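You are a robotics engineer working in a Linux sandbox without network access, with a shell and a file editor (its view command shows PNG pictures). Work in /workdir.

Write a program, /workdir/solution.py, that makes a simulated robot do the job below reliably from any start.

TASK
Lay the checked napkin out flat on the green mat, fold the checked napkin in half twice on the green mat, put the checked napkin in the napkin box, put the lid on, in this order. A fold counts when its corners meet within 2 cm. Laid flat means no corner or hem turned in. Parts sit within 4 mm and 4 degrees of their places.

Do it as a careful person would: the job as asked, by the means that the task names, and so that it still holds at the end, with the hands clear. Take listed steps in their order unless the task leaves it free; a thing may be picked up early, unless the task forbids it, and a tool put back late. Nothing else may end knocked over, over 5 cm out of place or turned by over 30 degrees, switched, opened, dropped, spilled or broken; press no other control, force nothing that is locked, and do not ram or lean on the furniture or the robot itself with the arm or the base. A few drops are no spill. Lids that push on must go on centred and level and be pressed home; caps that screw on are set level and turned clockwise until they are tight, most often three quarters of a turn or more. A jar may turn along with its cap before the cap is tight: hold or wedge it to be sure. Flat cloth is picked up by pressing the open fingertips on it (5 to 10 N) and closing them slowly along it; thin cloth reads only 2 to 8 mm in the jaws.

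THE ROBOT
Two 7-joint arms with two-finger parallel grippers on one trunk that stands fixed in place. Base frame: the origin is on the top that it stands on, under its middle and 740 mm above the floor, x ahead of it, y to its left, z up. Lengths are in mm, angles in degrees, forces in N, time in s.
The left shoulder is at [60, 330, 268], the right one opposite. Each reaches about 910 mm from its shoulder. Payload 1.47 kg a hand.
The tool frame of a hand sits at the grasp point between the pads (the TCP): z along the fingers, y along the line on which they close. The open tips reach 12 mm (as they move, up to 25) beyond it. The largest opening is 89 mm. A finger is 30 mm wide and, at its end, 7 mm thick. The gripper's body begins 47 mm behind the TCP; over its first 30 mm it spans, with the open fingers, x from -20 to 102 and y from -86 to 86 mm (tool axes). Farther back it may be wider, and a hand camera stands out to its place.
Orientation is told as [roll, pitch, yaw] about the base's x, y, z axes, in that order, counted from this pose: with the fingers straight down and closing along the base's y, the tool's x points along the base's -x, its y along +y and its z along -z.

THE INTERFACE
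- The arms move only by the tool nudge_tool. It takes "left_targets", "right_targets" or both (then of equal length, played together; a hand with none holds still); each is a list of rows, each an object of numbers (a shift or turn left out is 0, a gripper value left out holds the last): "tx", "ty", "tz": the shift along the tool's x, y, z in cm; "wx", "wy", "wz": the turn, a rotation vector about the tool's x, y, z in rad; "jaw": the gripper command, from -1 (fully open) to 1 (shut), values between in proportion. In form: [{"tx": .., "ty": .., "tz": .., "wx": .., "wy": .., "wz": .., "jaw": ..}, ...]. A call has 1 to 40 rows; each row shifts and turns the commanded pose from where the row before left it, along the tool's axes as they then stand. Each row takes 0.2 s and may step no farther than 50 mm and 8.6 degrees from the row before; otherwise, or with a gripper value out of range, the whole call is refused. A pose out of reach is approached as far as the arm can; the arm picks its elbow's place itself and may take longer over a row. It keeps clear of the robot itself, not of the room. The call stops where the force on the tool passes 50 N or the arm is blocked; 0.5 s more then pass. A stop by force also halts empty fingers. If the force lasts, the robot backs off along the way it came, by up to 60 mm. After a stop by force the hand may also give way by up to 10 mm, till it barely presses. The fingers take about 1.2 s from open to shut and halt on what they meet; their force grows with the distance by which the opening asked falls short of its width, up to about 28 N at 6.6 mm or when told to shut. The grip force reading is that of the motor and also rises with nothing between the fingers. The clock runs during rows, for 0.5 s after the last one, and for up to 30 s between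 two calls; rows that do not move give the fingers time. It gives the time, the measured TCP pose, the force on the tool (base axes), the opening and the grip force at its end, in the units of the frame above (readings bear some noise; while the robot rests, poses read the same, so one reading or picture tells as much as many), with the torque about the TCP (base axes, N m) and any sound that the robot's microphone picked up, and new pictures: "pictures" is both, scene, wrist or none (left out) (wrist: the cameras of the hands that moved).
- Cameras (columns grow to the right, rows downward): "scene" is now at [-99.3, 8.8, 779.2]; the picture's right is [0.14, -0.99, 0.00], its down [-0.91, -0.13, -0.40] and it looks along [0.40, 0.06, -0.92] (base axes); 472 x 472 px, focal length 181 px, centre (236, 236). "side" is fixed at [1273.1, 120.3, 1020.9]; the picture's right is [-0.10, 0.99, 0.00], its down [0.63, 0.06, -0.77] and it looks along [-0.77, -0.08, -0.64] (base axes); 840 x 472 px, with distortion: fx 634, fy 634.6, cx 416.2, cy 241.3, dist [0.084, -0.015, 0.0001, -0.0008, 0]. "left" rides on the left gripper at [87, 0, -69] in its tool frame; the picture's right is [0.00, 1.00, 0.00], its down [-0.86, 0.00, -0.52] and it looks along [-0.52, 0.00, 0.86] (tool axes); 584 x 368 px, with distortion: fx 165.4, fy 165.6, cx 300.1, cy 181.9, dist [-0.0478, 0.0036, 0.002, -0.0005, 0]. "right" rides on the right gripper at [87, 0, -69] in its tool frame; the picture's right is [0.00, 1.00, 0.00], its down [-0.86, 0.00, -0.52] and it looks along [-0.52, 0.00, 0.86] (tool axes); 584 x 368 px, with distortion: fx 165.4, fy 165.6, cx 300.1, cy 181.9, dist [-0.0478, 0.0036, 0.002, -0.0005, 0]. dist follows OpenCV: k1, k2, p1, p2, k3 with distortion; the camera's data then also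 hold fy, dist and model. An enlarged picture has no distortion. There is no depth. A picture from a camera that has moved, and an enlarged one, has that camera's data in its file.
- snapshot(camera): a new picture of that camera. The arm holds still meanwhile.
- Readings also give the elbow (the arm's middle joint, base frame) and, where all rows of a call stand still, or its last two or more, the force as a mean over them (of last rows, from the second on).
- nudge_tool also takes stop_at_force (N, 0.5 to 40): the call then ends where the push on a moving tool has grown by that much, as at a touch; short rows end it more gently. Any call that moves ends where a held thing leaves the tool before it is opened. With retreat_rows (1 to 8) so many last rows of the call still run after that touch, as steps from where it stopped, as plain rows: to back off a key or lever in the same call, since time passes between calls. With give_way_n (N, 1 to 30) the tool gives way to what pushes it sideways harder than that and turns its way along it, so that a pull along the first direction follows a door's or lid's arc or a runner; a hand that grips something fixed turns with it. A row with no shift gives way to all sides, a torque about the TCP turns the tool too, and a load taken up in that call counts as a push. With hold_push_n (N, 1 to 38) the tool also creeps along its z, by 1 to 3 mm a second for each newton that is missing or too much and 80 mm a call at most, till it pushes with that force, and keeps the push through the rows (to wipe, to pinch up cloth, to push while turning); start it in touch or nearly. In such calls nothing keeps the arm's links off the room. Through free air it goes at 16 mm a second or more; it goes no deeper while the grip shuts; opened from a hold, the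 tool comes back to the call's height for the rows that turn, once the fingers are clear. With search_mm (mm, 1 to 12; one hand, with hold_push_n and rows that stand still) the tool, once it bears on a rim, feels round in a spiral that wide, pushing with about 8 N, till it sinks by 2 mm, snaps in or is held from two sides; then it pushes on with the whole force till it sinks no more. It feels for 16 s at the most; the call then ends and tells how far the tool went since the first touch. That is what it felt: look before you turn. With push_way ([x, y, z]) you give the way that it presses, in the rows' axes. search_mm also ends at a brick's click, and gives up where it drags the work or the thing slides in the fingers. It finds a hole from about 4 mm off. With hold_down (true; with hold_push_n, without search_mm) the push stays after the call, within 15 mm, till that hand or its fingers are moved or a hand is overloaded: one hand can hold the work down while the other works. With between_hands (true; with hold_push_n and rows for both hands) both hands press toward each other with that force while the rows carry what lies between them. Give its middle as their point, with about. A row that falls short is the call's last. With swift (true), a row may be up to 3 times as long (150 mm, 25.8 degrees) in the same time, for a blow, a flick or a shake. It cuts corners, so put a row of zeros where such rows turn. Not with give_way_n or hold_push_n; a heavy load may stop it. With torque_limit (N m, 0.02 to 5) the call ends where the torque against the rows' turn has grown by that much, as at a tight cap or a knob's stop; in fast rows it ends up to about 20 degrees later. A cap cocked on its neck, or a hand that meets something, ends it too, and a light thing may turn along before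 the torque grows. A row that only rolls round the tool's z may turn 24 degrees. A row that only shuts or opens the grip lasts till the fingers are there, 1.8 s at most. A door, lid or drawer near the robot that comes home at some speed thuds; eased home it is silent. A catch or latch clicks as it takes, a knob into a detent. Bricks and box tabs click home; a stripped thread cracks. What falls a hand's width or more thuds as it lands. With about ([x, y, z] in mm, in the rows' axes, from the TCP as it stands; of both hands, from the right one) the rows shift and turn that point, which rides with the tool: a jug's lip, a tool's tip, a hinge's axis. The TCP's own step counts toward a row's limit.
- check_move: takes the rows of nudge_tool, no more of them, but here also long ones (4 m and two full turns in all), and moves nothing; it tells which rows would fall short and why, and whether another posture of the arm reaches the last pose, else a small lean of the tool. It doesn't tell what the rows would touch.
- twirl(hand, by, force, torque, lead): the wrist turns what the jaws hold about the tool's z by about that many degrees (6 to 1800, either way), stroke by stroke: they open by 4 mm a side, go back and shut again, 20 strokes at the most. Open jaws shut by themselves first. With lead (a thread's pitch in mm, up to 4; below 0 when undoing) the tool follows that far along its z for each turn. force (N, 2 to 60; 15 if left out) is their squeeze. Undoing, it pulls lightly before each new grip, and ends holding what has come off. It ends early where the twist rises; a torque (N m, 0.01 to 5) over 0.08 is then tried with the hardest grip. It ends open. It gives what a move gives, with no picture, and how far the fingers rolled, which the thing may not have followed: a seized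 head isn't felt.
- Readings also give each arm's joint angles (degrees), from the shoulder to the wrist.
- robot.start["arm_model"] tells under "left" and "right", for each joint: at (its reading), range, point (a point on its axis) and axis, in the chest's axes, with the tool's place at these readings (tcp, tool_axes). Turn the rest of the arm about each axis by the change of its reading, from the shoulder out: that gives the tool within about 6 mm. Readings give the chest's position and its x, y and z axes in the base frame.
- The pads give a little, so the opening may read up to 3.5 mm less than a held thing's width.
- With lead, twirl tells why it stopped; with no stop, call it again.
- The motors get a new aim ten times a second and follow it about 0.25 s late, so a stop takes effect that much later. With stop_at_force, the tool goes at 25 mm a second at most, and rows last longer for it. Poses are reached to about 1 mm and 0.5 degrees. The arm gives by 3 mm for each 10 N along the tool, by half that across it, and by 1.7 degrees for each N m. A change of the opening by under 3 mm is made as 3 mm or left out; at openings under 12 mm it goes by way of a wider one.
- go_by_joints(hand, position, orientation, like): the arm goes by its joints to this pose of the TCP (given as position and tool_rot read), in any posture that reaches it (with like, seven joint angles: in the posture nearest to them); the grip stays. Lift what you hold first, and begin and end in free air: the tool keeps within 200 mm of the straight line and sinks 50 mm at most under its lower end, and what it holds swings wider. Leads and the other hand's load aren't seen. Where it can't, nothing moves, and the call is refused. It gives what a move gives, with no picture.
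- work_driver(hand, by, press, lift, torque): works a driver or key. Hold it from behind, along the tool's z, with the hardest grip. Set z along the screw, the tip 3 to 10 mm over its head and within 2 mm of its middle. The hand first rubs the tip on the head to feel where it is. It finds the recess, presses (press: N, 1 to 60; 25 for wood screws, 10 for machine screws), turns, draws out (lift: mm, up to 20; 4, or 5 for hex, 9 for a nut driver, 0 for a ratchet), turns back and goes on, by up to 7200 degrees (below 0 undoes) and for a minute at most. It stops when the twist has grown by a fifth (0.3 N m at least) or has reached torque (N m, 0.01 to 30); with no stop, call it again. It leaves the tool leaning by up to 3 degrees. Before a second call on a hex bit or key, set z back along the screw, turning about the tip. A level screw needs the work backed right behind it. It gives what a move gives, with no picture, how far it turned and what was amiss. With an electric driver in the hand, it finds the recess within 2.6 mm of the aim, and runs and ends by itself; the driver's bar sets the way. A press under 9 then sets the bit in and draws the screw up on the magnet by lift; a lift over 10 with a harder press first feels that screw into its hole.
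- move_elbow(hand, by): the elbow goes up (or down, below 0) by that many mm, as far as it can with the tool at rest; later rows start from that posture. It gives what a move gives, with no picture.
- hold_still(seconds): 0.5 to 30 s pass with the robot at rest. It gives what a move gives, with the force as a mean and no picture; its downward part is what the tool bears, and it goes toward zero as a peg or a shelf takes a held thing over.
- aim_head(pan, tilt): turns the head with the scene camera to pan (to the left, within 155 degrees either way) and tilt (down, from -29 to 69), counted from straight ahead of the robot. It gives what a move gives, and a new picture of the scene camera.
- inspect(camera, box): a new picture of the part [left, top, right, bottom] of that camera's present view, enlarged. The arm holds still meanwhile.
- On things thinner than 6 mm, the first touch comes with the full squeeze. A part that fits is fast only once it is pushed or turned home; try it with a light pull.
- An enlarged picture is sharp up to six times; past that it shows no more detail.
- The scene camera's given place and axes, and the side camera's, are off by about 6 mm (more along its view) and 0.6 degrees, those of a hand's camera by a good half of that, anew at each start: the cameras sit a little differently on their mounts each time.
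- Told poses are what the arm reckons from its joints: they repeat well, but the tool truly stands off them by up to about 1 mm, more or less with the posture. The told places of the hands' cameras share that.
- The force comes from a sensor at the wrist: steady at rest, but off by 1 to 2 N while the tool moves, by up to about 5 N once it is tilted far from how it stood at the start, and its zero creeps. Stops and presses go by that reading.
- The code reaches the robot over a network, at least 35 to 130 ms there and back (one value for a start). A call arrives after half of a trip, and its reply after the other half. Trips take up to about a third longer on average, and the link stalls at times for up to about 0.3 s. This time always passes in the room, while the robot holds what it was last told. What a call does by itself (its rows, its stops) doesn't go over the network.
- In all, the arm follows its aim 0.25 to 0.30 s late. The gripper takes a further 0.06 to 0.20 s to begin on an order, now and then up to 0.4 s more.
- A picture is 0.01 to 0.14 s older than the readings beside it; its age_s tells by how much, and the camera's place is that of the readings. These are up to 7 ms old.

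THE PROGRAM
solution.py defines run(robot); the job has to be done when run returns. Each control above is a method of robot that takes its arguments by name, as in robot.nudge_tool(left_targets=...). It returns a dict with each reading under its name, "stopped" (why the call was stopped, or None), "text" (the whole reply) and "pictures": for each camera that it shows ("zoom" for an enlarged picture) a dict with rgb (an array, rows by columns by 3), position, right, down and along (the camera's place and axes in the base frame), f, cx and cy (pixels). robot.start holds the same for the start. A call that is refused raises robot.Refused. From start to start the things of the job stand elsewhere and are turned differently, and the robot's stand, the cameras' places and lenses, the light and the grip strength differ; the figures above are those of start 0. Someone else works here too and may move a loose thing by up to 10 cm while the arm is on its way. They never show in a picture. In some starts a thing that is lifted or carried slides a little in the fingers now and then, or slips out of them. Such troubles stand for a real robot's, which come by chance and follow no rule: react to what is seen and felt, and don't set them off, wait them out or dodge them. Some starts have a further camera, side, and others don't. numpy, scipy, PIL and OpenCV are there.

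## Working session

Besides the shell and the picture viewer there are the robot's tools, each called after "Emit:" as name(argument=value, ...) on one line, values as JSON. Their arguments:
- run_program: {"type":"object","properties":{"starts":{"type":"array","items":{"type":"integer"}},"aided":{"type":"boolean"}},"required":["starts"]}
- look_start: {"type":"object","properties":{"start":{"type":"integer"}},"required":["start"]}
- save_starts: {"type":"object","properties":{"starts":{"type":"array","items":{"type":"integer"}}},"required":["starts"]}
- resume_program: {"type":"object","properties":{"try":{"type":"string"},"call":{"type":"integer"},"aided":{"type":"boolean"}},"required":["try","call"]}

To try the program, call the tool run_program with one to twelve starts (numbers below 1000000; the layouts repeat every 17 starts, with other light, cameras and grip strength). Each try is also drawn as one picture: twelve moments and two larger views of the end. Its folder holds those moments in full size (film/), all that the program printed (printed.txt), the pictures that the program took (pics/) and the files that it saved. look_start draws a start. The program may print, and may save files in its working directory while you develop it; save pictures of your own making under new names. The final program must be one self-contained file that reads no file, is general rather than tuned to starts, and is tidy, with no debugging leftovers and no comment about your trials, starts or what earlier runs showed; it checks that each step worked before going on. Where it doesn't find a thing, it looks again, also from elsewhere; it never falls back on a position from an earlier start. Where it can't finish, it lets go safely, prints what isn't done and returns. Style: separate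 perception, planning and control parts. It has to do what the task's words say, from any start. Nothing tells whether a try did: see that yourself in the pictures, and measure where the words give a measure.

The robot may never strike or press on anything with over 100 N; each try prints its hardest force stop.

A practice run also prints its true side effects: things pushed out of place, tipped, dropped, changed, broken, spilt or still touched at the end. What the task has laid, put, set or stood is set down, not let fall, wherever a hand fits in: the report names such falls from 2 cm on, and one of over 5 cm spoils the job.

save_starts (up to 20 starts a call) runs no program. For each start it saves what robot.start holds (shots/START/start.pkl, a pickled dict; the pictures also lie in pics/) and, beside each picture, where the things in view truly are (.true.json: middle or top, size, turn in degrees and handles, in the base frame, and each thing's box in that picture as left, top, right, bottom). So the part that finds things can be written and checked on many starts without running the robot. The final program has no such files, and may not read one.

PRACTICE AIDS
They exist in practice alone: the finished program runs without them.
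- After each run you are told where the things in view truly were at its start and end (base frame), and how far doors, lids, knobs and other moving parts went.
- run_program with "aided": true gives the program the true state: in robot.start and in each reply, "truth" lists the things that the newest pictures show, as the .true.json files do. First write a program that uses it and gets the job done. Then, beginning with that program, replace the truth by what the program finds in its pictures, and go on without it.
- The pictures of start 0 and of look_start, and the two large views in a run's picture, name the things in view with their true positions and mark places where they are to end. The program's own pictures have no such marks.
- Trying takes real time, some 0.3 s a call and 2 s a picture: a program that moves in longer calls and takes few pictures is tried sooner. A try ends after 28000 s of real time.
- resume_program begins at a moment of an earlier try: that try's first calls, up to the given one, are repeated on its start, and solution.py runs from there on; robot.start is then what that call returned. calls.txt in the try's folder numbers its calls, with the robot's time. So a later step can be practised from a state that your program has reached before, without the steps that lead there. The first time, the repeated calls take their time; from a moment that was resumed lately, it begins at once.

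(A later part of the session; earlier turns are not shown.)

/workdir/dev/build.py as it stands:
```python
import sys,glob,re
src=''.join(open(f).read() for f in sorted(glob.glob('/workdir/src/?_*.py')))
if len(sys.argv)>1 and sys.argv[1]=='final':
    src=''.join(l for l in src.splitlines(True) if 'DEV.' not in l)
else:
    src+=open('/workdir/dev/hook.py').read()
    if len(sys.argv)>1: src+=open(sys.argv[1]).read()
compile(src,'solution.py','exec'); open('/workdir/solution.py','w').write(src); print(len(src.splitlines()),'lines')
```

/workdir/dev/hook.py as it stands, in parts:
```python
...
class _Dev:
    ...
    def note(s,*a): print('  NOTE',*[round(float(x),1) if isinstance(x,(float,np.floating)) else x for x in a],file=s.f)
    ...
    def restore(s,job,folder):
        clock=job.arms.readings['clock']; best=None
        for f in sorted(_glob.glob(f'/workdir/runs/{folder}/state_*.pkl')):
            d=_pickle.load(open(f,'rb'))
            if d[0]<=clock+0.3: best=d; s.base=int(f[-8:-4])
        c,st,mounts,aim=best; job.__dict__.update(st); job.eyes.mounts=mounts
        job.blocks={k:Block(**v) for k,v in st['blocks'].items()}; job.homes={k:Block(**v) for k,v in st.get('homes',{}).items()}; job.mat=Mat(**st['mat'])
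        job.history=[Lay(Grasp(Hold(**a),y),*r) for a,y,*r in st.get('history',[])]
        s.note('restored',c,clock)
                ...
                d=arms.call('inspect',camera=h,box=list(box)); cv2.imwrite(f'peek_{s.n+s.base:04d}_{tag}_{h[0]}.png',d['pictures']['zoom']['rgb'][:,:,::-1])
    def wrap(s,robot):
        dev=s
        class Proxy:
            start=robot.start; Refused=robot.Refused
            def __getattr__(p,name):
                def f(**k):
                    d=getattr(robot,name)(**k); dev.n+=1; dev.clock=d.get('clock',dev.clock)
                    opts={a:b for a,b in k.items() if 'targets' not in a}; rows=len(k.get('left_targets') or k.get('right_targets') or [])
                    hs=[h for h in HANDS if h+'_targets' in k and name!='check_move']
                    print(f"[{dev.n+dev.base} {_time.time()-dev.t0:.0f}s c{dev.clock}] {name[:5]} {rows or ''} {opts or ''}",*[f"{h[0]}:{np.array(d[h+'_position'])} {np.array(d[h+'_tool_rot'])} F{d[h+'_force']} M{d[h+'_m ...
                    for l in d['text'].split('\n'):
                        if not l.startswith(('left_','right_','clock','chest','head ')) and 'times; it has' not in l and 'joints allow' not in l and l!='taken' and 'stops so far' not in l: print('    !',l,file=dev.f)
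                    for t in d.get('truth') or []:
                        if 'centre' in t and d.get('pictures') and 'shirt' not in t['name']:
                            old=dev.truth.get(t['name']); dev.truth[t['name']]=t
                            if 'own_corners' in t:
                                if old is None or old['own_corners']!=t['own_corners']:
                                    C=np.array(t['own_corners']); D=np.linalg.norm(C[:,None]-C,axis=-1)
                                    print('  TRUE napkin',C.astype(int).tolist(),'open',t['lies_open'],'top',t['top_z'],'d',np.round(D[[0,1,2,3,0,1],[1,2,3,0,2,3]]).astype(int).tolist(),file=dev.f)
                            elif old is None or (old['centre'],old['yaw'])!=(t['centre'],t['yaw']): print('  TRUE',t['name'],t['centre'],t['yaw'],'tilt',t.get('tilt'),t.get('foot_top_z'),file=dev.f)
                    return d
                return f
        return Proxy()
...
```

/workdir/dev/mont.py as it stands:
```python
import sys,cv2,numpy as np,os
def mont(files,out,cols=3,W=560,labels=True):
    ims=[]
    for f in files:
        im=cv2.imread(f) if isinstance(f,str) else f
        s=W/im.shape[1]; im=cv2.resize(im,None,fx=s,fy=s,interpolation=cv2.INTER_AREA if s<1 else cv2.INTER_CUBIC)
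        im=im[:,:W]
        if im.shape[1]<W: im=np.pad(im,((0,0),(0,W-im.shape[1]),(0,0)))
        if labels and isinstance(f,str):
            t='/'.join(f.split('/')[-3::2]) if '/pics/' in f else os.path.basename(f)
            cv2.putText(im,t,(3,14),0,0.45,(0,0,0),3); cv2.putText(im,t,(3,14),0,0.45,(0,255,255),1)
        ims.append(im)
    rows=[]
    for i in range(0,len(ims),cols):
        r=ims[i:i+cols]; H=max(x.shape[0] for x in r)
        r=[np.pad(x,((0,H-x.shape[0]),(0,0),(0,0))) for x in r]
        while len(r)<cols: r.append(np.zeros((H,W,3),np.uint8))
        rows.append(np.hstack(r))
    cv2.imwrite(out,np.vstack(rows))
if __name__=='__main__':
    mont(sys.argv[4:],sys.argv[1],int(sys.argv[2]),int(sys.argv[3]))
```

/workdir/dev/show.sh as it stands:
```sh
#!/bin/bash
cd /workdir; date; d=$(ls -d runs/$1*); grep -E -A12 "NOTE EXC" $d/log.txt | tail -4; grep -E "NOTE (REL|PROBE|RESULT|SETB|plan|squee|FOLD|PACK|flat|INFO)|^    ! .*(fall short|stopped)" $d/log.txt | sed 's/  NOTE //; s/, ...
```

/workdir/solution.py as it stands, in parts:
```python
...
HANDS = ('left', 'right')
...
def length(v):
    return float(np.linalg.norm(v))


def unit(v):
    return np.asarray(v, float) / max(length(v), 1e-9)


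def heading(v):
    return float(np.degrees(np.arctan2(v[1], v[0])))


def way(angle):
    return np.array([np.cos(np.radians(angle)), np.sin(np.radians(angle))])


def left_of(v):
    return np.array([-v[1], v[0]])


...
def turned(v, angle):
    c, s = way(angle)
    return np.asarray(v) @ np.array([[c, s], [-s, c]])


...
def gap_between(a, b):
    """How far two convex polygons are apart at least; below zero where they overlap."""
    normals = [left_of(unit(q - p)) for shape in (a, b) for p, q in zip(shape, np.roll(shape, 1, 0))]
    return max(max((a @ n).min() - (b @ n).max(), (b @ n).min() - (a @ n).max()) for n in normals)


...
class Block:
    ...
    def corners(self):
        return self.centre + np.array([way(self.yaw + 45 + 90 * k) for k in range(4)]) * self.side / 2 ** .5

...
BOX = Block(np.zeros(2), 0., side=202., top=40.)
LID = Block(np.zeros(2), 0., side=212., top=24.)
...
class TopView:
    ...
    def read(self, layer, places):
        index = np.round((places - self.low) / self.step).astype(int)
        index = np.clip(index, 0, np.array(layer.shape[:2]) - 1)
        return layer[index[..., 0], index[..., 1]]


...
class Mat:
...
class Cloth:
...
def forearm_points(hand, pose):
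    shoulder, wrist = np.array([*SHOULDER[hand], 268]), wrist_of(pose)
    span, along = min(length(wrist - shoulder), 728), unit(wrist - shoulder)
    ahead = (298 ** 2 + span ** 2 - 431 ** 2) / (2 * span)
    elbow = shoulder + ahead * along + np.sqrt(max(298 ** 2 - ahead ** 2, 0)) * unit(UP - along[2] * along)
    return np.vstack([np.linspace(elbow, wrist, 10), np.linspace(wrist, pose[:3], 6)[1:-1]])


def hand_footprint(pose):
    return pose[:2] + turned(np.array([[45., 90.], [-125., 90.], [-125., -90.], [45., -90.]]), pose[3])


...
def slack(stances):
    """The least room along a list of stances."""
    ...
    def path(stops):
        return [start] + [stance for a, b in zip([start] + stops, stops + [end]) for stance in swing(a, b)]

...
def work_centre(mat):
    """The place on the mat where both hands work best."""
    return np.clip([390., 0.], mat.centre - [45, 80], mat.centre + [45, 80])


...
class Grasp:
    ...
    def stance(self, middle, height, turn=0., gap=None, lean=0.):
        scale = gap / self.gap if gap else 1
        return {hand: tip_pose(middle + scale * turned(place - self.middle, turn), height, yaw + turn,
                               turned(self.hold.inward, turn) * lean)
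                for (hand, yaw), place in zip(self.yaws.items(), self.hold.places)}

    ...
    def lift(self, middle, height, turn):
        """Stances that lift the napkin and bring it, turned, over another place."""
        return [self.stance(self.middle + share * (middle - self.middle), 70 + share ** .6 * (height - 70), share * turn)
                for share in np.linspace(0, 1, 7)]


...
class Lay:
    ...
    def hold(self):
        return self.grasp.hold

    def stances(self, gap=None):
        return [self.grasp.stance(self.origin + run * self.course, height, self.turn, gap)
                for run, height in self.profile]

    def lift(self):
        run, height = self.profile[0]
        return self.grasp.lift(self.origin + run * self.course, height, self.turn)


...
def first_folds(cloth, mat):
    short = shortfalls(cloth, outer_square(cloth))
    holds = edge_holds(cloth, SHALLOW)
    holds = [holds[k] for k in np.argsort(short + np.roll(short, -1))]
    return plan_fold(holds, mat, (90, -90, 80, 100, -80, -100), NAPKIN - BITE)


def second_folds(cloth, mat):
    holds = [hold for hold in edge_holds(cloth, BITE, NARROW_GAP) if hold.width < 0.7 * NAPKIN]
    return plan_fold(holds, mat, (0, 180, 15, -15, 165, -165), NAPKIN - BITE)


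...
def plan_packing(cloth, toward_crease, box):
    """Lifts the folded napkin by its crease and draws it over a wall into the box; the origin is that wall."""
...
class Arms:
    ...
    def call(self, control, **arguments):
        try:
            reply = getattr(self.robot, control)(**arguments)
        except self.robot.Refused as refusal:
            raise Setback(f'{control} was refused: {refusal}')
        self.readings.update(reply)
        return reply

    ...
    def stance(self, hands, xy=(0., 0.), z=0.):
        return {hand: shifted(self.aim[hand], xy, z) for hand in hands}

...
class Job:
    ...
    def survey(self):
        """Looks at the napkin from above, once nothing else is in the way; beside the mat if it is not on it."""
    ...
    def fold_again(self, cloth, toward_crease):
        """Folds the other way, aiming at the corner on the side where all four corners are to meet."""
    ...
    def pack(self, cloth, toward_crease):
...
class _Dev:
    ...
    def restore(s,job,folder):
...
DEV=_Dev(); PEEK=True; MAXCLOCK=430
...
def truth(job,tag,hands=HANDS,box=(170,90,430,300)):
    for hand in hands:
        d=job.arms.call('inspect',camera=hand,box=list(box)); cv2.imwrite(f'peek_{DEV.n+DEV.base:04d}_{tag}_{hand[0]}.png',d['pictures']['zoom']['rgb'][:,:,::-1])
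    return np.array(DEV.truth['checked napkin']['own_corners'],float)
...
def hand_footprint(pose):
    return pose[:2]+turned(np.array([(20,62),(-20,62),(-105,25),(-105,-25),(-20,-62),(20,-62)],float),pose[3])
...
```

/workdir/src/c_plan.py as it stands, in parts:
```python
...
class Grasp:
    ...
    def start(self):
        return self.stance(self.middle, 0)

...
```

```bash
cd /workdir; python3 - <<'EOF'
s=open('dev/hook.py').read()
s=s.replace("    def wrap(s,robot):",'''    def corners(s,job,lay,tag):
        hands=list(lay.grasp.yaws)
        if PEEK and tag not in('before','end'):
            for h in (hands if tag=='pinched' else hands[-1:]):
                d=job.arms.call('inspect',camera=h,box=[110,50,490,310]); cv2.imwrite(f'peek_{s.n+s.base:04d}_{tag}_{h[0]}.png',d['pictures']['zoom']['rgb'][:,:,::-1])
        if 'checked napkin' not in s.truth: return
        C=np.array(s.truth['checked napkin']['own_corners'],float)
        o,c=(lay.grasp.middle,lay.hold.inward) if tag in('before','pinched','tent') else (lay.origin,-lay.course)
        if tag=='before':
            u=(C[:,:2]-o)@c; v=(C[:,:2]-o)@left_of(c); s.order=np.lexsort((v,u>u.mean())) if len(hands)==2 else np.arange(4)
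        C=C[s.order]; s.note('REL',tag,np.round(np.c_[(C[:,:2]-o)@c,(C[:,:2]-o)@left_of(c),C[:,2]]).astype(int).tolist())
        if tag=='end':
            D=np.linalg.norm(C[:,None]-C,axis=-1); s.note('RESULT',np.round(np.sort(D[np.triu_indices(4,1)])).astype(int).tolist(),'top',s.truth['checked napkin']['top_z'])
    def wrap(s,robot):''')
open('dev/hook.py','w').write(s)
EOF
python3 dev/build.py; cat > dev/t33.py <<'EOF'
import sys,time; sys.path.insert(0,'/workdir')
src=open('/workdir/solution.py').read()
import os; os.chdir('/tmp'); exec(src)
class FC:
    pass
def sq(c,w,h,ang): return c+turned(np.array([[-w,-h],[w,-h],[w,h],[-w,h]])/2,ang)
for mx in (265,365,465):
  for my in (-200,-75,50):
    mat=Mat(np.array([mx-225.,my-300]),np.array([mx+225.,my+300])); wc=work_centre(mat)
    blocks={'box':replace(BOX,centre=np.array([mat.high[0]-100,wc[1]+385])),'lid':replace(LID,centre=np.array([mat.high[0]-100,wc[1]-385]))}
    t=time.time()
    cloth_corners=lambda c:c
    lay=next(first_folds(sq(wc,308,308,3),mat,blocks),None)
    if lay is None: print(mx,my,'NO F1'); continue
    mid=lay.origin-77*lay.course
    s=f"{mx} {my} F1 {lay.grasp.yaws.keys()} {np.round(list(lay.grasp.yaws.values()))} t{lay.turn:.0f} c{heading(lay.course):.0f} at {mid} slack {slack(lay.stances()+lay.lift()):.0f}"
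    l2=next(second_folds(sq(mid-7*lay.course,150,308,heading(lay.course)),lay.course,mat,blocks),None)
    if l2 is None: print(s,'NO F2'); continue
    m2=l2.origin-77*l2.course
    s+=f" | F2 {np.round(list(l2.grasp.yaws.values()))} t{l2.turn:.0f} c{heading(l2.course):.0f} at {m2} slack {slack(l2.stances()+l2.lift()):.0f}"
    l3=next(plan_packing(sq(m2,150,150,heading(l2.course)),l2.course,blocks['box']),None)
    print(s.replace('dict_keys',''),'| P',l3 and (l3.grasp.yaws,round(l3.turn),round(heading(l3.course)),round(slack(l3.stances()))),f'{time.time()-t:.1f}s')
EOF
python3 dev/t33.py
```

```text
1837 lines
265 -200 F1 (['left', 'right']) [-177. -177.] t-7 c-94 at [305. -35.] slack 24 | F2 [-274.  -94.] t4 c180 at [390.   0.] slack 13 | P ({'left': -270.0}, 0, 180, 70) 0.1s
265 -75 F1 (['left', 'right']) [-177. -177.] t-3 c-90 at [305.   0.] slack 20 | F2 [-270.  -90.] t0 c180 at [390.   0.] slack 14 | P ({'left': -270.0}, 0, 180, 51) 0.2s
265 50 F1 (['left', 'right']) [-177. -177.] t-3 c-90 at [305.   0.] slack 20 | F2 [-270.  -90.] t0 c180 at [390.   0.] slack 14 | P ({'left': -270.0}, 0, 180, 51) 0.2s
365 -200 F1 (['left', 'right']) [-177. -177.] t-7 c-94 at [410. -35.] slack 19 | F2 [-274.  -94.] t4 c180 at [410.   0.] slack 16 | P ({'left': -270.0}, 0, 180, 69) 0.2s
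365 -75 F1 (['left', 'right']) [-177. -177.] t-3 c-90 at [385.   0.] slack 14 | F2 [-270.  -90.] t0 c180 at [410.   0.] slack 16 | P ({'left': -270.0}, 0, 180, 54) 0.3s
365 50 F1 (['left', 'right']) [-177. -177.] t-3 c-90 at [385.   0.] slack 14 | F2 [-270.  -90.] t0 c180 at [410.   0.] slack 16 | P ({'left': -270.0}, 0, 180, 54) 0.3s
465 -200 F1 (['left', 'right']) [-177. -177.] t-10 c-97 at [435. -70.] slack 21 | F2 [-277.  -97.] t7 c180 at [410.   0.] slack 16 | P ({'left': -270.0}, 0, 180, 20) 0.1s
465 -75 F1 (['left', 'right']) [-177. -177.] t-10 c-97 at [435. -70.] slack 21 | F2 [-277.  -97.] t7 c180 at [410.   0.] slack 16 | P ({'left': -270.0}, 0, 180, 21) 0.2s
465 50 F1 (['left', 'right']) [-177. -177.] t-10 c-97 at [435. -70.] slack 21 | F2 [-277.  -97.] t7 c180 at [410.   0.] slack 16 | P ({'left': -270.0}, 0, 180, 21) 0.2s
```

```bash
cd /workdir; cat > dev/x37.py <<'EOF'

def pair_slack(stance):
    left, right = (forearm_points(hand, stance[hand]) for hand in HANDS)
    arms = np.linalg.norm(left[:, None] - right, axis=-1).min() - 80
    if length(stance['left'][:2] - stance['right'][:2]) > 400: return arms
    return min(arms, gap_between(*(hand_footprint(stance[hand]) for hand in HANDS)) - 10)
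_pf=plan_fold
def plan_fold(holds,mat,blocks,courses): return _pf(holds,mat,blocks,(90,-90))
def experiment(robot):
    job=Job(robot); two=robot.start['clock']>340; DEV.restore(job,'028_start2' if two else '028_start6'); a=job.arms
    cloth=job.survey(); C=np.array(DEV.truth['checked napkin']['own_corners'],float)
    cloth,toward=job.fold_again(cloth,unit(cloth.centre-C[:,:2].mean(0)))
    job.pack(cloth,toward)
EOF
python3 dev/build.py dev/x37.py; cd /tmp; python3 - <<'EOF'
exec(open('/workdir/solution.py').read())
def sq(c,w,h,ang): return c+turned(np.array([[-w,-h],[w,-h],[w,h],[-w,h]])/2,ang)
cloth_corners=lambda c:c
mat=Mat(np.array([140.,-250]),np.array([590.,350]))
blocks={'box':replace(BOX,centre=np.array([461,385.])),'lid':replace(LID,centre=np.array([439,-385.]))}
for l in second_folds(sq(np.array([359,-2.]),160,312,-3),way(0),mat,blocks): print(l.grasp.yaws,l.turn,l.course,l.origin)
EOF
```

```text
1850 lines
{'right': -183.0, 'left': -363.0} 3.0 [ 0. -1.] [385. -77.]
{'right': -183.0, 'left': -363.0} -0.6559367589134126 [-0.1 -1. ] [ 380.1 -111.8]
{'right': -183.0, 'left': -363.0} 6.655936758913413 [ 0.1 -1. ] [389.9 -41.8]
{'left': -183.0, 'right': -3.0} 3.0 [0. 1.] [385.  77.]
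{'right': -183.0, 'left': -363.0} -0.7003630923720436 [-0.1 -1. ] [ 355.  -111.8]
{'right': -183.0, 'left': -363.0} 6.700363092372044 [ 0.1 -1. ] [365.  -41.8]
{'right': -183.0, 'left': -363.0} -4.342332320000537 [-0.1 -1. ] [ 375.2 -146.4]
{'left': -183.0, 'right': -3.0} -0.6559367589134126 [0.1 1. ] [389.9  41.8]
{'left': -183.0, 'right': -3.0} 6.655936758913413 [-0.1  1. ] [380.1 111.8]
{'right': -183.0, 'left': -363.0} -4.443133424508801 [-0.1 -1. ] [ 350.  -146.4]
{'right': -183.0, 'left': -363.0} -0.7239030289307777 [-0.1 -1. ] [ 320.  -111.8]
{'right': -183.0, 'left': -363.0} 6.723903028930778 [ 0.1 -1. ] [330.  -41.8]
{'left': -183.0, 'right': -3.0} -0.7003630923720721 [0.1 1. ] [365.   41.8]
{'left': -183.0, 'right': -3.0} 6.700363092372072 [-0.1  1. ] [355.  111.8]
{'left': -183.0, 'right': -3.0} -4.342332320000537 [0.1 1. ] [394.8   6.4]
{'right': -183.0, 'left': -363.0} -4.512127471659113 [-0.1 -1. ] [ 314.9 -146.3]
{'left': -183.0, 'right': -3.0} -4.443133424508801 [0.1 1. ] [370.    6.4]
{'left': -183.0, 'right': -3.0} -0.7239030289307493 [0.1 1. ] [330.   41.8]
{'left': -183.0, 'right': -3.0} 6.723903028930749 [-0.1  1. ] [320.  111.8]
{'left': -183.0, 'right': -3.0} -4.5121274716591415 [0.1 1. ] [335.1   6.3]
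```

```bash
cd /workdir; sed -i 's/def plan_fold(holds,mat,blocks,courses): return _pf(holds,mat,blocks,(90,-90))/def plan_fold(holds,mat,blocks,courses): return (l for l in _pf(holds,mat,blocks,(90,-90)) if list(l.grasp.yaws)[0]=="left")/' dev/x37.py; python3 dev/build.py dev/x37.py
```

```text
1850 lines
```

Emit:
resume_program(try="028_start2", call=206, aided=true)

```text
start 2: the program ran to its end; ended at 355 s after 0 calls; force stops 0; side effects: tee tub was pushed out of place; picture: runs/037_start2/film.png
truly, at the start (base frame, mm): checked napkin middle [410.0, 13.0, 20.0], its own corners [[490.0, -5.0, 9.0], [449.0, 87.0, 1.0], [453.0, 63.0, 6.0], [338.0, -107.0, 23.0]], 23% lying open; green mat top [365.0, 50.0, 0.0], turned 90.0 degrees; napkin box top [456.0, 231.0, 4.0], turned 88.0 degrees; napkin box middle [456.0, 231.0, 20.0], turned 88.0 degrees; bow lid middle [358.0, -209.0, 22.0], turned 138.0 degrees
truly, at the end (base frame, mm): checked napkin middle [359.0, -2.0, 2.0], its own corners [[304.0, 155.0, 2.0], [283.0, -156.0, 7.0], [272.0, -152.0, 4.0], [294.0, 159.0, 5.0]], 50% lying open; green mat top [365.0, 50.0, 0.0], turned 90.0 degrees; napkin box top [461.0, 385.0, 4.0], turned 90.0 degrees; napkin box middle [461.0, 385.0, 20.0], turned 90.0 degrees; bow lid middle [439.0, -385.0, 22.0], turned -180.0 degrees
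run)(DEV.wrap(robot))
         ~~~~~~~~~~~~~~~~~~~~~~~~~~~~~~~~~~~~~~~~~~~~~~~~~~~^^^^^^^^^^^^^^^^^
  File "solution.py", line 1847, in experiment
    job=Job(robot); two=robot.start['clock']>340; DEV.restore(job,'028_start2' if two else '028_start6'); a=job.arms
                                                  ~~~~~~~~~~~^^^^^^^^^^^^^^^^^^^^^^^^^^^^^^^^^^^^^^^^^^^
  File "solution.py", line 1791, in restore
    job.history=[Lay(Grasp(Hold(**a),y),*r) for a,y,*r in st.get('history',[])]
                           ~~~~^^^^^
TypeError: Hold.__init__() got an unexpected keyword argument 'inset'
```

```bash
cd /workdir; dev/show.sh 037
```

```text
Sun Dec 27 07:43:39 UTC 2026
    job.history=[Lay(Grasp(Hold(**a),y),*r) for a,y,*r in st.get('history',[])]
                           ~~~~^^^^^
TypeError: Hold.__init__() got an unexpected keyword argument 'inset'
ls: cannot access 'runs/037_start2/top_*': No such file or directory
ls: cannot access 'runs/037_start2/peek_*': No such file or directory
Traceback (most recent call last):
  File "/workdir/dev/mont.py", line 21, in <module>
    mont(sys.argv[4:],sys.argv[1],int(sys.argv[2]),int(sys.argv[3]))
    ~~~~^^^^^^^^^^^^^^^^^^^^^^^^^^^^^^^^^^^^^^^^^^^^^^^^^^^^^^^^^^^^
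  File "/workdir/dev/mont.py", line 19, in mont
    cv2.imwrite(out,np.vstack(rows))
                    ~~~~~~~~~^^^^^^
ValueError: need at least one array to concatenate
```

View /workdir/v/m.png

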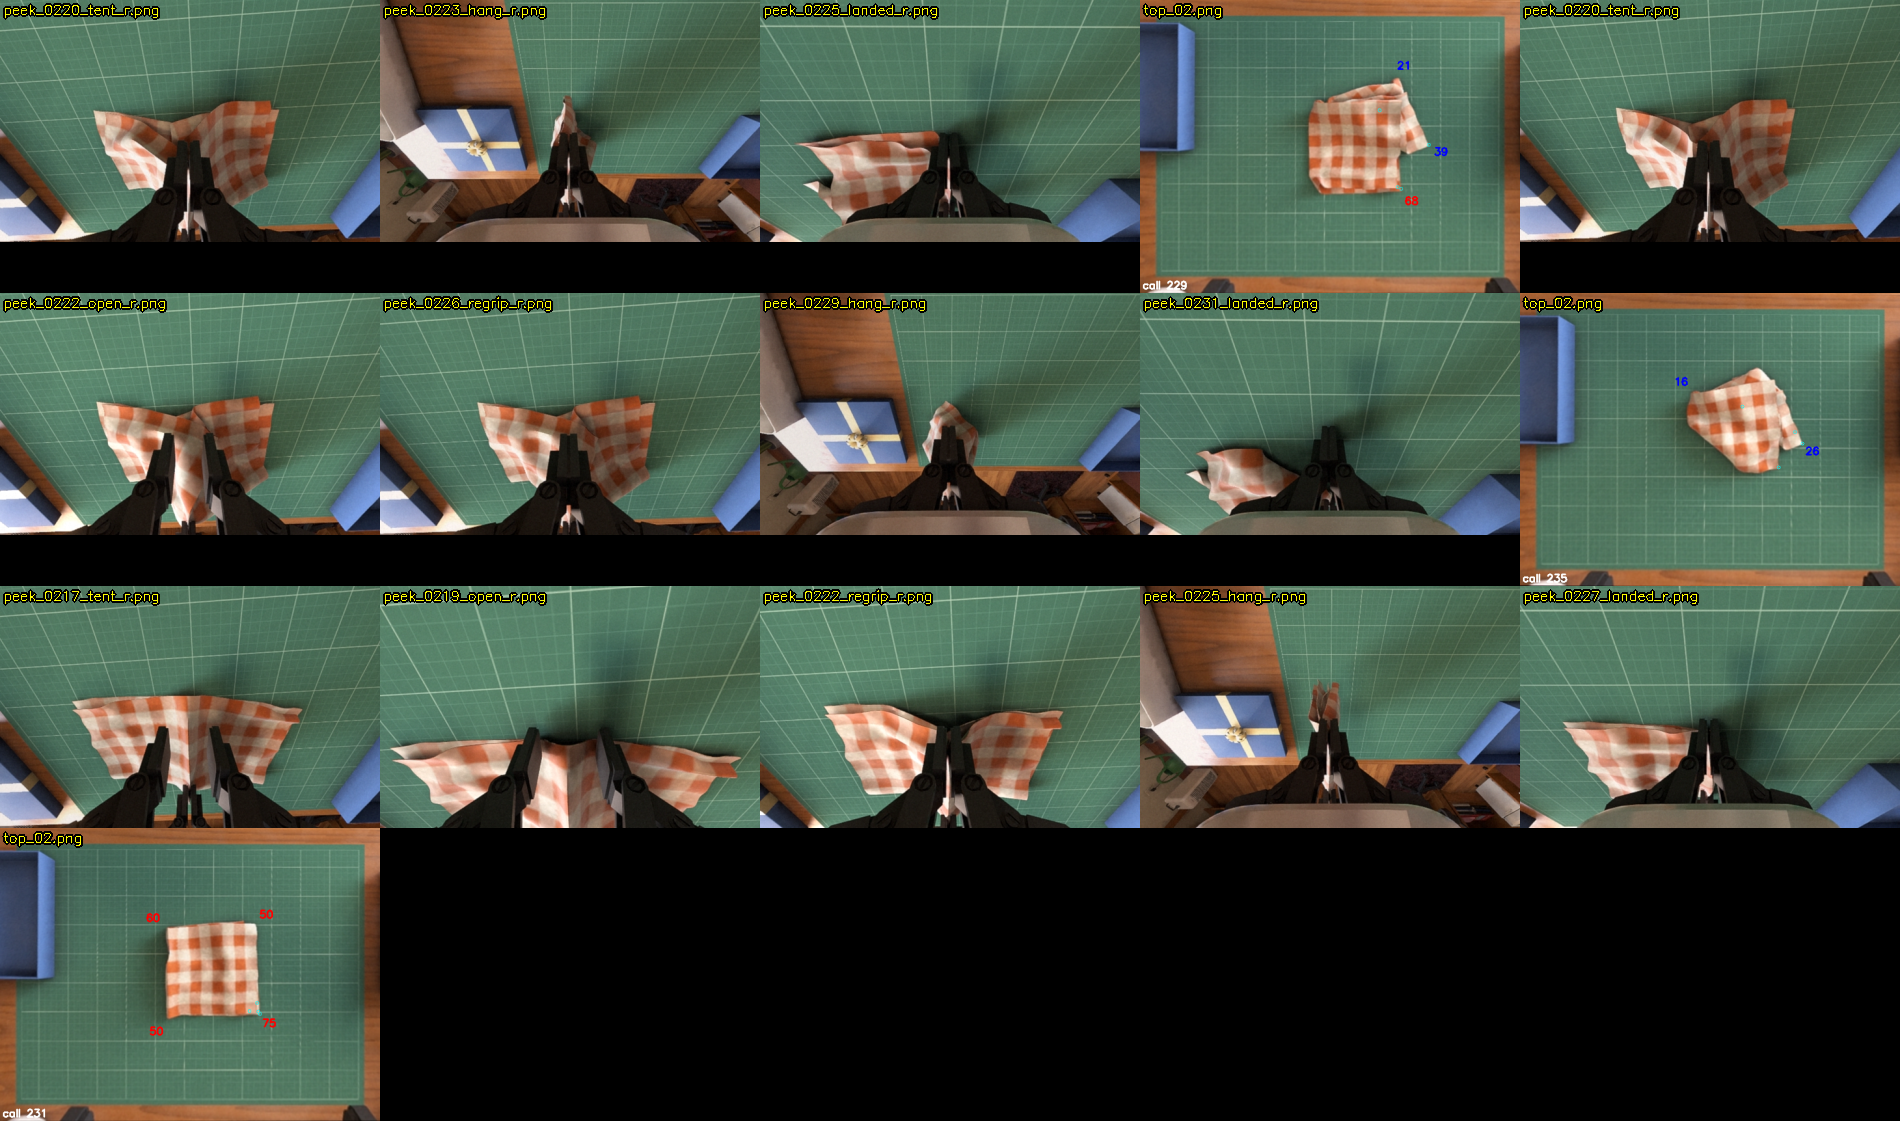

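```bash
cd /workdir; sed -i "s/Grasp(Hold(\*\*a),y)/Grasp(Hold(**{k:v for k,v in a.items() if k in Hold.__dataclass_fields__}),y)/" dev/hook.py; python3 dev/build.py dev/x37.py
```

```text
1850 lines
```

Emit:
resume_program(try="028_start2", call=206, aided=true)

```text
start 2: the program ran to its end; ended at 428 s after 45 calls; force stops 0; side effects: tee tub was pushed out of place; picture: runs/038_start2/film.png
truly, at the start (base frame, mm): checked napkin middle [410.0, 13.0, 20.0], its own corners [[490.0, -5.0, 9.0], [449.0, 87.0, 1.0], [453.0, 63.0, 6.0], [338.0, -107.0, 23.0]], 23% lying open; green mat top [365.0, 50.0, 0.0], turned 90.0 degrees; napkin box top [456.0, 231.0, 4.0], turned 88.0 degrees; napkin box middle [456.0, 231.0, 20.0], turned 88.0 degrees; bow lid middle [358.0, -209.0, 22.0], turned 138.0 degrees
truly, at the end (base frame, mm): checked napkin middle [469.0, 336.0, 22.0], its own corners [[409.0, 287.0, 15.0], [430.0, 298.0, 39.0], [474.0, 220.0, 1.0], [480.0, 224.0, 1.0]], 25% lying open; green mat top [365.0, 50.0, 0.0], turned 90.0 degrees; napkin box top [461.0, 385.0, 4.0], turned 90.0 degrees; napkin box middle [461.0, 385.0, 20.0], turned 90.0 degrees; bow lid middle [439.0, -385.0, 22.0], turned -180.0 degrees; teal t-shirt middle [231.0, -576.0, 36.0], its own corners (two of the hem, then the upper outer ends) [[250.0, -499.0, 5.0], [237.0, -571.0, 5.0], [123.0, -595.0, 5.0], [321.0, -545.0, 5.0]], the middle of its top edge [185.0, -650.0, 9.0], 21% lying open; washing tub middle [222.0, -571.0, 35.0], turned 163.0 degrees
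Traceback (most recent call last):
  File "solution.py", line 1836, in run
    try: (experiment if 'experiment' in globals() else _run)(DEV.wrap(robot))
         ~~~~~~~~~~~~~~~~~~~~~~~~~~~~~~~~~~~~~~~~~~~~~~~~~~~^^^^^^^^^^^^^^^^^
  File "solution.py", line 1850, in experiment
    job.pack(cloth,toward)
    ~~~~~~~~^^^^^^^^^^^^^^
  File "solution.py", line 1668, in pack
    raise Setback('the napkin does not lie folded in the box')
<run_path>.Setback: the napkin does not lie folded in the box
```

```bash
cd /workdir; dev/show.sh 038
```

```text
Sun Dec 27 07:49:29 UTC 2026
  File "solution.py", line 1668, in pack
    raise Setback('the napkin does not lie folded in the box')
<run_path>.Setback: the napkin does not lie folded in the box

plan middle w160 lr t3 c90 -235
REL before [[-154,-73,5],[-151,-63,2],[157,-78,4],[161,-66,7]]
REL tent [[-147,-49,6],[-142,-40,2],[147,-51,4],[148,-40,7]]
REL pinched [[-123,-67,6],[-119,-57,3],[119,-73,3],[118,-65,6]]
REL hang [[238,-65,35],[238,-65,44],[253,-82,45],[263,-75,55]]
REL landed [[156,-61,3],[140,-77,2],[145,-84,2],[143,-78,8]]
REL end [[152,-65,3],[135,-80,2],[139,-88,2],[138,-81,8]]
RESULT [7,9,9,22,23,26] top 16.0
FOLD 2 [175.4 160.7 154.9 174.9] 11.8 [14.6  3.8  6.9  1.9]
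plan hem w157 l t8 c89 -30
REL before [[147,-71,2],[150,-72,8],[152,-79,2],[161,-54,3]]
REL pinched [[144,-72,3],[129,-62,7],[147,-75,4],[158,-54,3]]
REL hang [[22,-55,36],[51,-17,38],[109,-16,5],[98,23,1]]
REL landed [[-1,-52,15],[-12,-31,39],[66,14,1],[63,20,1]]
REL end [[-1,-52,15],[-12,-31,39],[66,14,1],[62,20,1]]
RESULT [7,34,94,96,97,97] top 52.0
PACK [155.7 172.4] np.float64(0.83) 99.5
```

View /workdir/v/m.png

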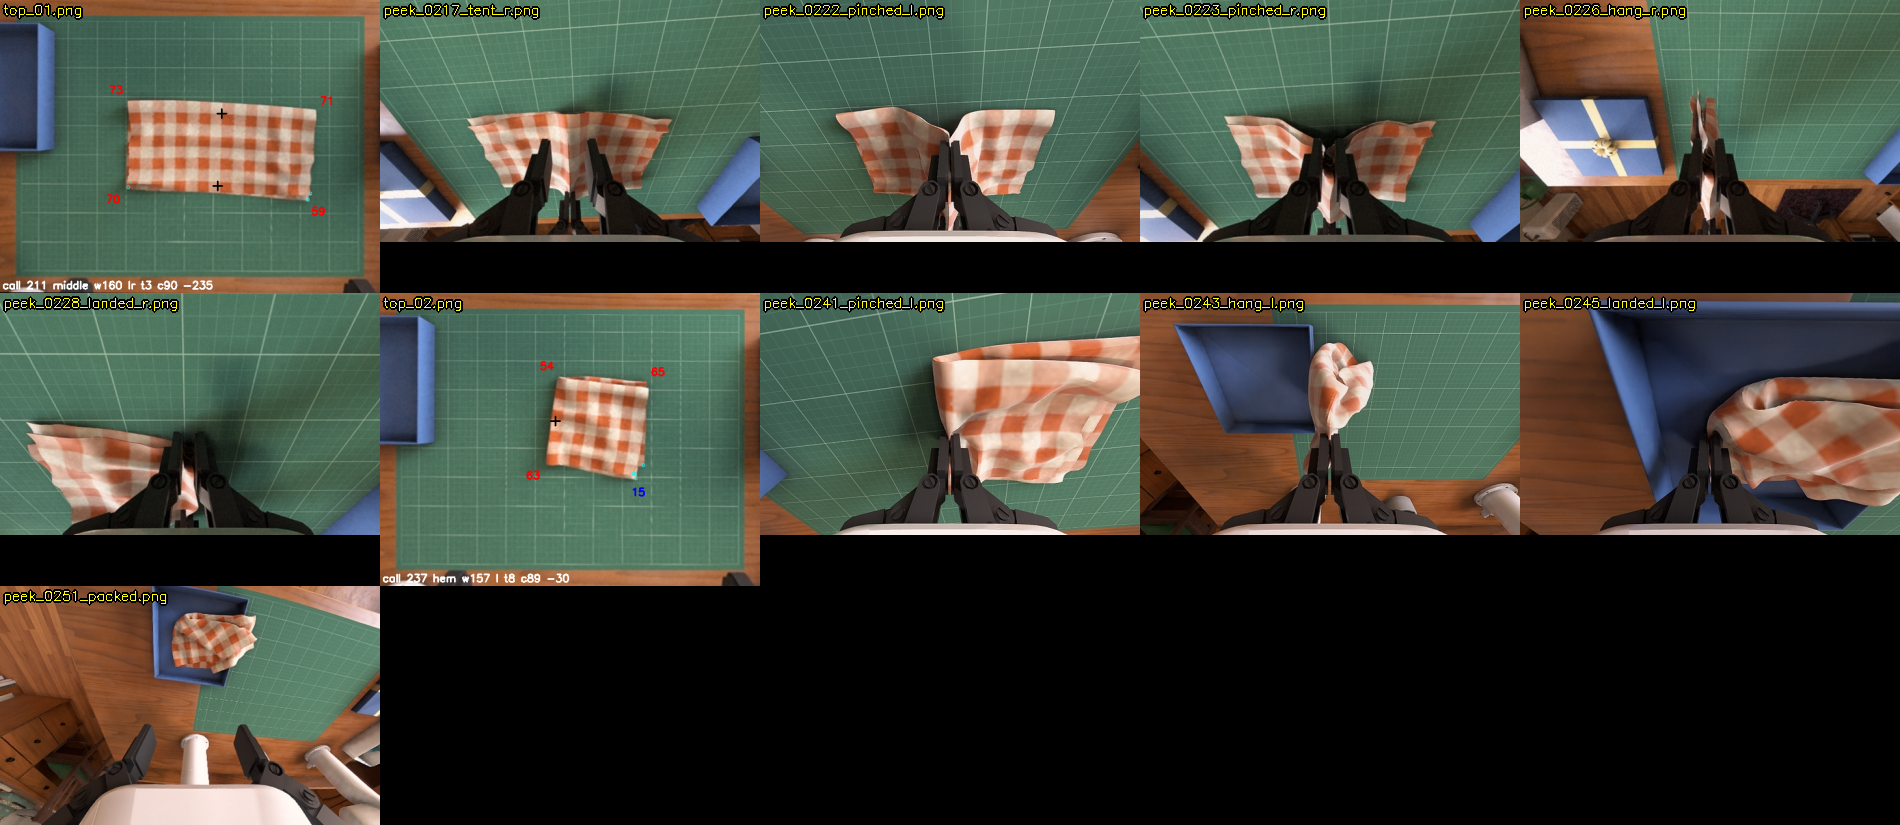

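```bash
cd /workdir; d=runs/038_start2; grep -E -A1 "^\[(21[89]|22[0-1]|22[479]|23[89]|240)" $d/log.txt | cut -c1-260; python3 dev/mont.py v/m.png 2 900 $d/peek_0223* $d/peek_0228* $d/peek_0241* $d/peek_0243*
```

```text
[218 67s c375.1] nudge 5  r:[295.4   4.   29.2] [-0.1  0.  -3.4] F[0.1, -0.1, -0.3] M[0.01, 0.02, 0.0] o43.6 g0 j[-4, 1, -123]
[219 75s c377.5] nudge 1  r:[295.3   3.9  29.2] [ 0.  -0.1 -3.4] F[0.0, -0.2, 0.0] M[0.03, -0.01, 0.0] o10.4 g22 j[-4, 1, -123]
[220 79s c378.4] nudge 1  r:[294.8   3.6  42.8] [-0.1 -0.1 -3.4] F[0.1, -0.3, -0.1] M[0.05, 0.01, 0.0] o10.4 g21 j[-4, 1, -122]
[221 84s c379.6] nudge 3  l:[422.1  -3.   75.1] [ -0.2   0.  176.6] F[-0.1, -0.1, -0.1] M[0.01, -0.02, -0.01] o2.0 g24 j[38, -20, 53] r:[296.3   4.2  75.2] [ 0.  -0.1 -3.4] F[0.2, 0.0, -0.2] M[0.01, 0.01, -0.01] o10.4 g22 j[-4, 0, -122]
[222 86s c379.6] inspe  {'camera': 'left', 'box': [110, 50, 490, 310]}
--
[224 105s c383.4] nudge 13  l:[ 447.8 -157.1  202. ] [  0.2  -0.2 179.9] F[-0.1, -0.3, 0.1] M[0.03, 0.0, -0.01] o2.0 g24 j[36, -21, 63] r:[ 321.7 -157.7  202. ] [0.1 0.  0.1] F[0.0, 0.0, -0.3] M[0.03, -0.02, 0.0] o10.4 g21 j[-15, -9, -139]
[225 111s c384.6] nudge 3  l:[ 447.7 -157.   202.1] [  0.2  -0.2 179.9] F[0.0, -0.1, 0.1] M[0.01, 0.01, -0.01] o2.0 g24 j[36, -21, 63] r:[ 321.7 -157.9  202.1] [0.1 0.1 0.2] F[0.0, 0.0, -0.2] M[0.0, -0.01, -0.01] o10.4 g22 j[-15, -9, -139]
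--
[227 146s c390.2] nudge 24  l:[448.3  61.9  28.4] [  0.2   0.2 179.9] F[-0.3, -0.7, 1.3] M[0.0, -0.01, -0.01] o2.0 g24 j[36, -26, 53] r:[323.1  64.5  29.2] [0.1 0.  0.2] F[0.0, -0.9, 3.0] M[-0.06, -0.03, 0.0] o10.4 g21 j[-5, 3, -126]
[228 148s c390.2] inspe  {'camera': 'right', 'box': [110, 50, 490, 310]}
--
[229 158s c392.7] nudge 7  l:[447.8  76.1  60.4] [  0.2   0.3 179.9] F[0.3, 0.1, 0.2] M[-0.03, 0.03, 0.0] o28.0 g0 j[51, -28, 53] r:[322.8  77.3  60. ] [ 0.  -0.1  0.2] F[0.0, -0.1, 0.1] M[0.02, 0.0, -0.01] o27.6 g0 j[-5, 2, -125]
[230 164s c398.8] nudge 26  l:[300.1 479.8 259.8] [ -0.1   0.  180. ] F[0.0, 0.2, 0.2] M[-0.05, 0.0, 0.0] o88.4 g0 j[136, -37, 7] r:[319.7   0.6 370.1] [ -0.1  11.9 179.4] F[0.0, 0.0, -0.8] M[0.0, -0.04, 0.01] o88.8 g0 j[6, -8, 58]
--
[238 185s c410.4] nudge 5  l:[395.   76.1  29.4] [  0.3   0.1 171.9] F[0.1, 0.2, 0.3] M[-0.04, 0.01, -0.01] o49.6 g0 j[135, 26, 10]
[239 197s c412.2] nudge 1  l:[395.   76.2  29.1] [  0.3   0.1 172. ] F[0.1, 0.1, 0.3] M[-0.05, 0.02, 0.0] o2.0 g24 j[135, 26, 10]
[240 202s c413.1] nudge 1  l:[395.4  76.8  43.3] [  0.3   0.2 172. ] F[0.0, -0.4, 0.3] M[0.03, -0.02, -0.01] o2.0 g24 j[132, 23, 12]
[241 204s c413.1] inspe  {'camera': 'left', 'box': [110, 50, 490, 310]}
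```

View /workdir/v/m.png

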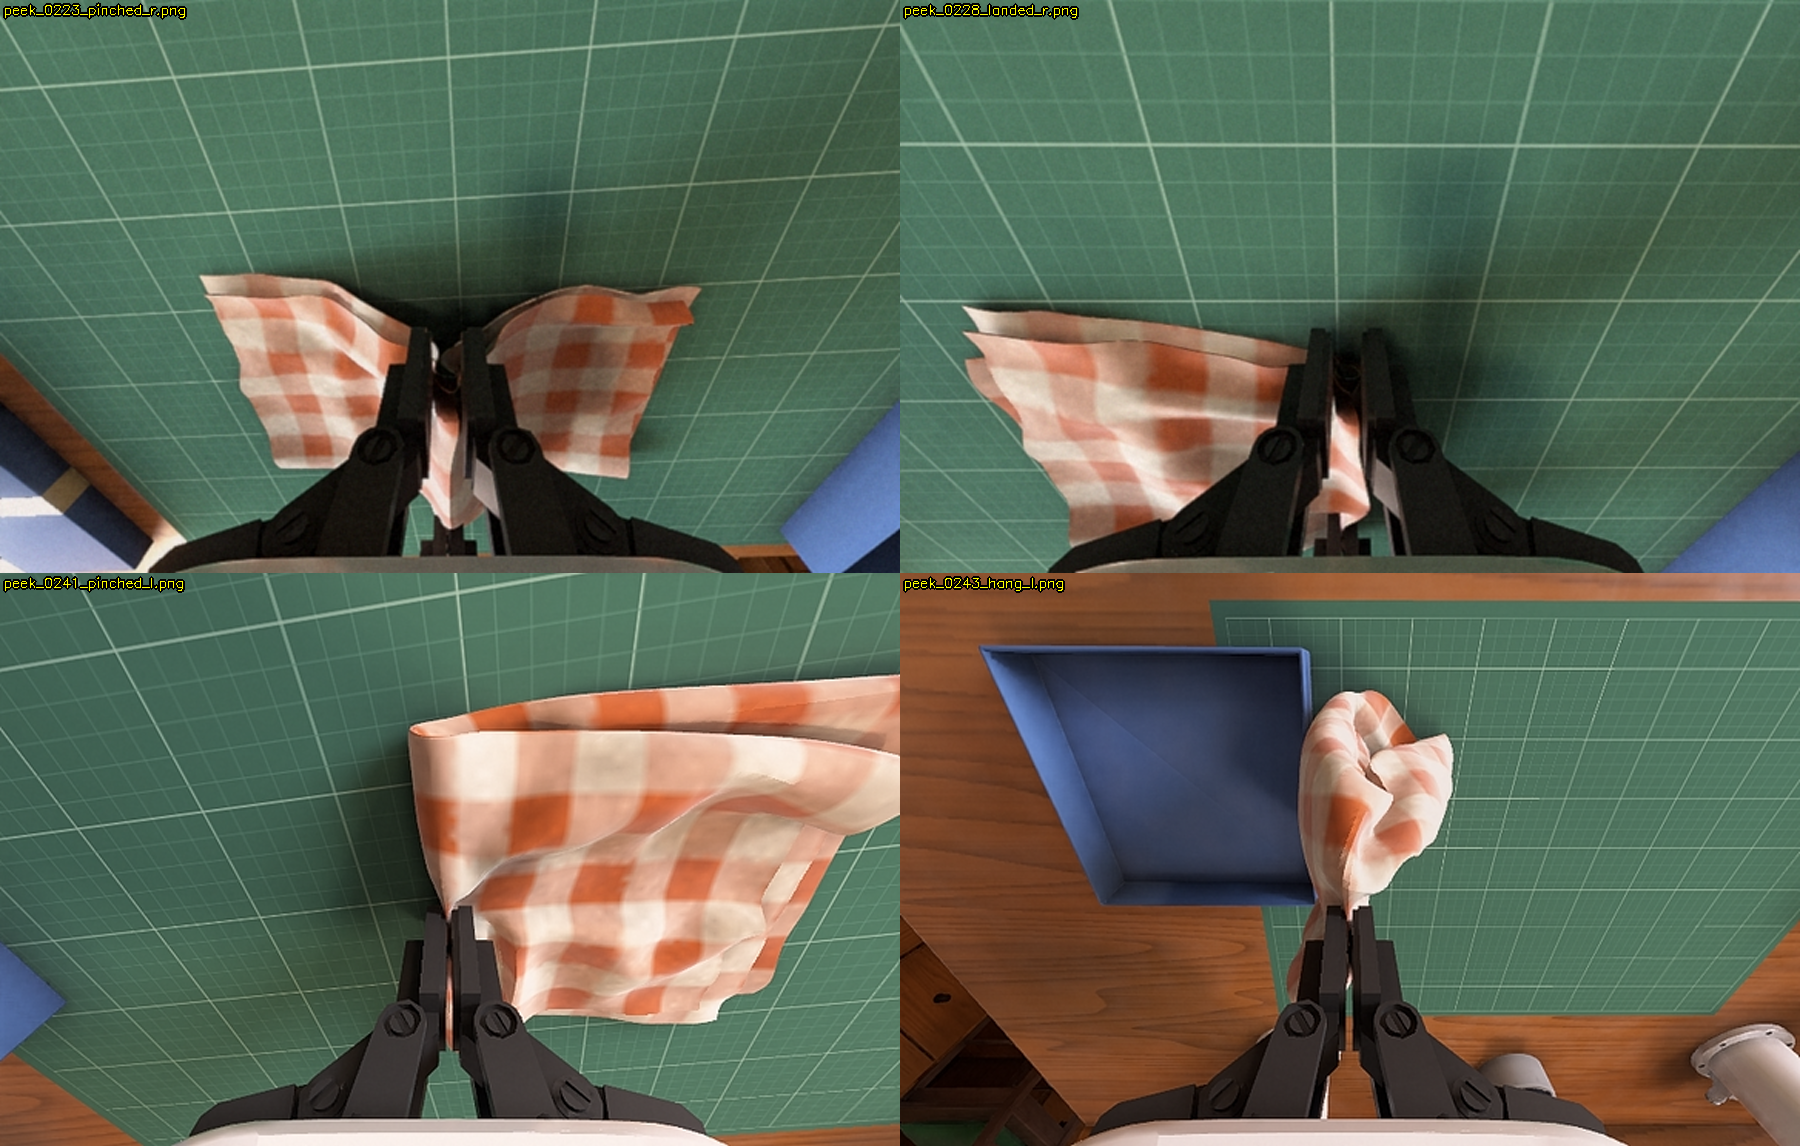

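```bash
cd /workdir; ls runs/038_start2/pics | head -8; cat runs/038_start2/pics/$(ls runs/038_start2/pics | grep zoom.json | head -1); echo; grep -E "^\[2(1[89]|2[01])" runs/036*/log.txt | cut -c1-200; cat dev/t28.py dev/lib.py; grep -n "calibrate" runs/028_start2/log.txt | cut -c1-330
```

```text
246_zoom.json
246_zoom.png
248_right.json
248_right.png
249_zoom.json
249_zoom.png
258_zoom.json
258_zoom.png
{"position": [390.7, 0.4, 455.5], "right": [-0.0014, -1.0, -0.0007], "down": [-0.9442, 0.0011, 0.3293], "along": [-0.3293, 0.0011, -0.9442], "f": 291.5, "cx": 338.8, "cy": 308.0, "age_s": 0.043}
[218 86s c374.6] nudge 5  r:[295.7   4.1  29.8] [-0.1 -0.1 -3.5] F[0.3, -0.3, 0.2] M[0.04, 0.04, 0.0] o43.6 g0 j[-4, 1, -122]
[219 89s c374.6] inspe  {'camera': 'right', 'box': [150, 60, 450, 300]}
[220 103s c376.4] nudge 1  r:[295.6   4.   30.1] [ 0.  -0.2 -3.5] F[0.1, -0.2, 0.4] M[0.02, -0.01, -0.01] o2.8 g24 j[-4, 1, -122]
[221 113s c377.9] nudge 4  l:[420.9  -3.6  74.7] [  0.1  -0.1 176.6] F[-0.1, -0.1, 0.4] M[0.0, -0.02, -0.01] o4.0 g5 j[41, -21, 54] r:[295.6   4.   74.7] [ 0.   0.3 -3. ] F[0.1, -0.2, -0.2] M[0.02, 0.
import re,sys,glob
for f in sorted(glob.glob(f'/workdir/runs/{sys.argv[1]}_start*/log.txt')):
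    last=None
    for l in open(f):
        m=re.findall(r'([lr]):\[([^\]]*)\].*? o([\d.]+) g',l)
        if m: last=[(h,o) for h,p,o in m]
        if 'REL' in l and ('landed' in l or 'hanging' in l): print(f.split('/')[-2][4:],last,l[11:90].strip().replace(', ',','))
import sys,os,glob,json,pickle
import numpy as np,cv2
sys.path.insert(0,'/workdir/dev')
from mont import mont
np.set_printoptions(precision=1,suppress=True,linewidth=200)
def load_src(parts='ab'):
    src=''.join(open(f).read() for f in sorted(glob.glob('/workdir/src/[%s]_*.py'%parts)))
    import types; m=types.ModuleType('S'); sys.modules['S']=m
    class D:
        def __getattr__(s,k): return lambda *a,**k:None
    m.DEV=D(); exec(compile(src,'src','exec'),m.__dict__); return m
def load(png):
    p=json.load(open(png[:-4]+'.json')); p['rgb']=cv2.imread(png)[:,:,::-1].copy(); return p
def draw(cloth,marks=(),crop=None):
    t=cloth.top; im=np.ascontiguousarray(np.clip(t.rgb,0,255).astype(np.uint8)[::-1,::-1,::-1]); H,W=im.shape[:2]
    px=lambda p:(int(round(W-1-(p[1]-t.low[1])/t.step)),int(round(H-1-(p[0]-t.low[0])/t.step)))
    for p in cloth.outline[::2]: cv2.circle(im,px(p),0,(255,0,255),-1)
    for c in cloth.corners:
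        col=(0,0,255) if c.quality>0.4 else (255,0,0)
        cv2.circle(im,px(c.place),4,col,1); cv2.putText(im,'%d'%(c.quality*100),px(c.place-c.inward*22+[-6,14]),0,0.6,col,2)
    for p in marks: cv2.drawMarker(im,px(p),(0,0,0),cv2.MARKER_CROSS,14,2)
    return im

def survey_of(S,run,call):
    """cloth, mat, state of the survey that ended at that call"""
    clock,st,mounts,aim=pickle.load(open(f'/workdir/runs/{run}/state_{call:04d}.pkl','rb'))
    mat=S.Mat(**st['mat']); n=pic_of(run,call)
    return S.find_cloth(S.View(load(n),mounts['right']),mat),mat,st,mounts,aim
def pic_of(run,call):
    L=[l for l in open(f'/workdir/runs/{run}/log.txt') if l.startswith('[') and l.split()[3].startswith('inspe')]
    k=[int(l.split()[0][1:]) for l in L].index(call)
    return sorted(glob.glob(f'/workdir/runs/{run}/pics/*_zoom.png'))[k]
28:  NOTE calibrate box (Block(centre=array([457.4, 230.6]), yaw=np.float64(87.90142460952057), side=np.float64(201.9570571485143), top=40.0, foot=0.0), array([-0.4,  0.6, -4.8, -0.3, -0.1,  0. ]))
45:  NOTE calibrate lid (Block(centre=array([ 358.9, -208.6]), yaw=np.float64(48.26331416593148), side=np.float64(211.8946391894191), top=24.0, foot=0.0), array([ 0.3,  2.9, -1.1, -0.2, -0.2, -0.2]))
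```

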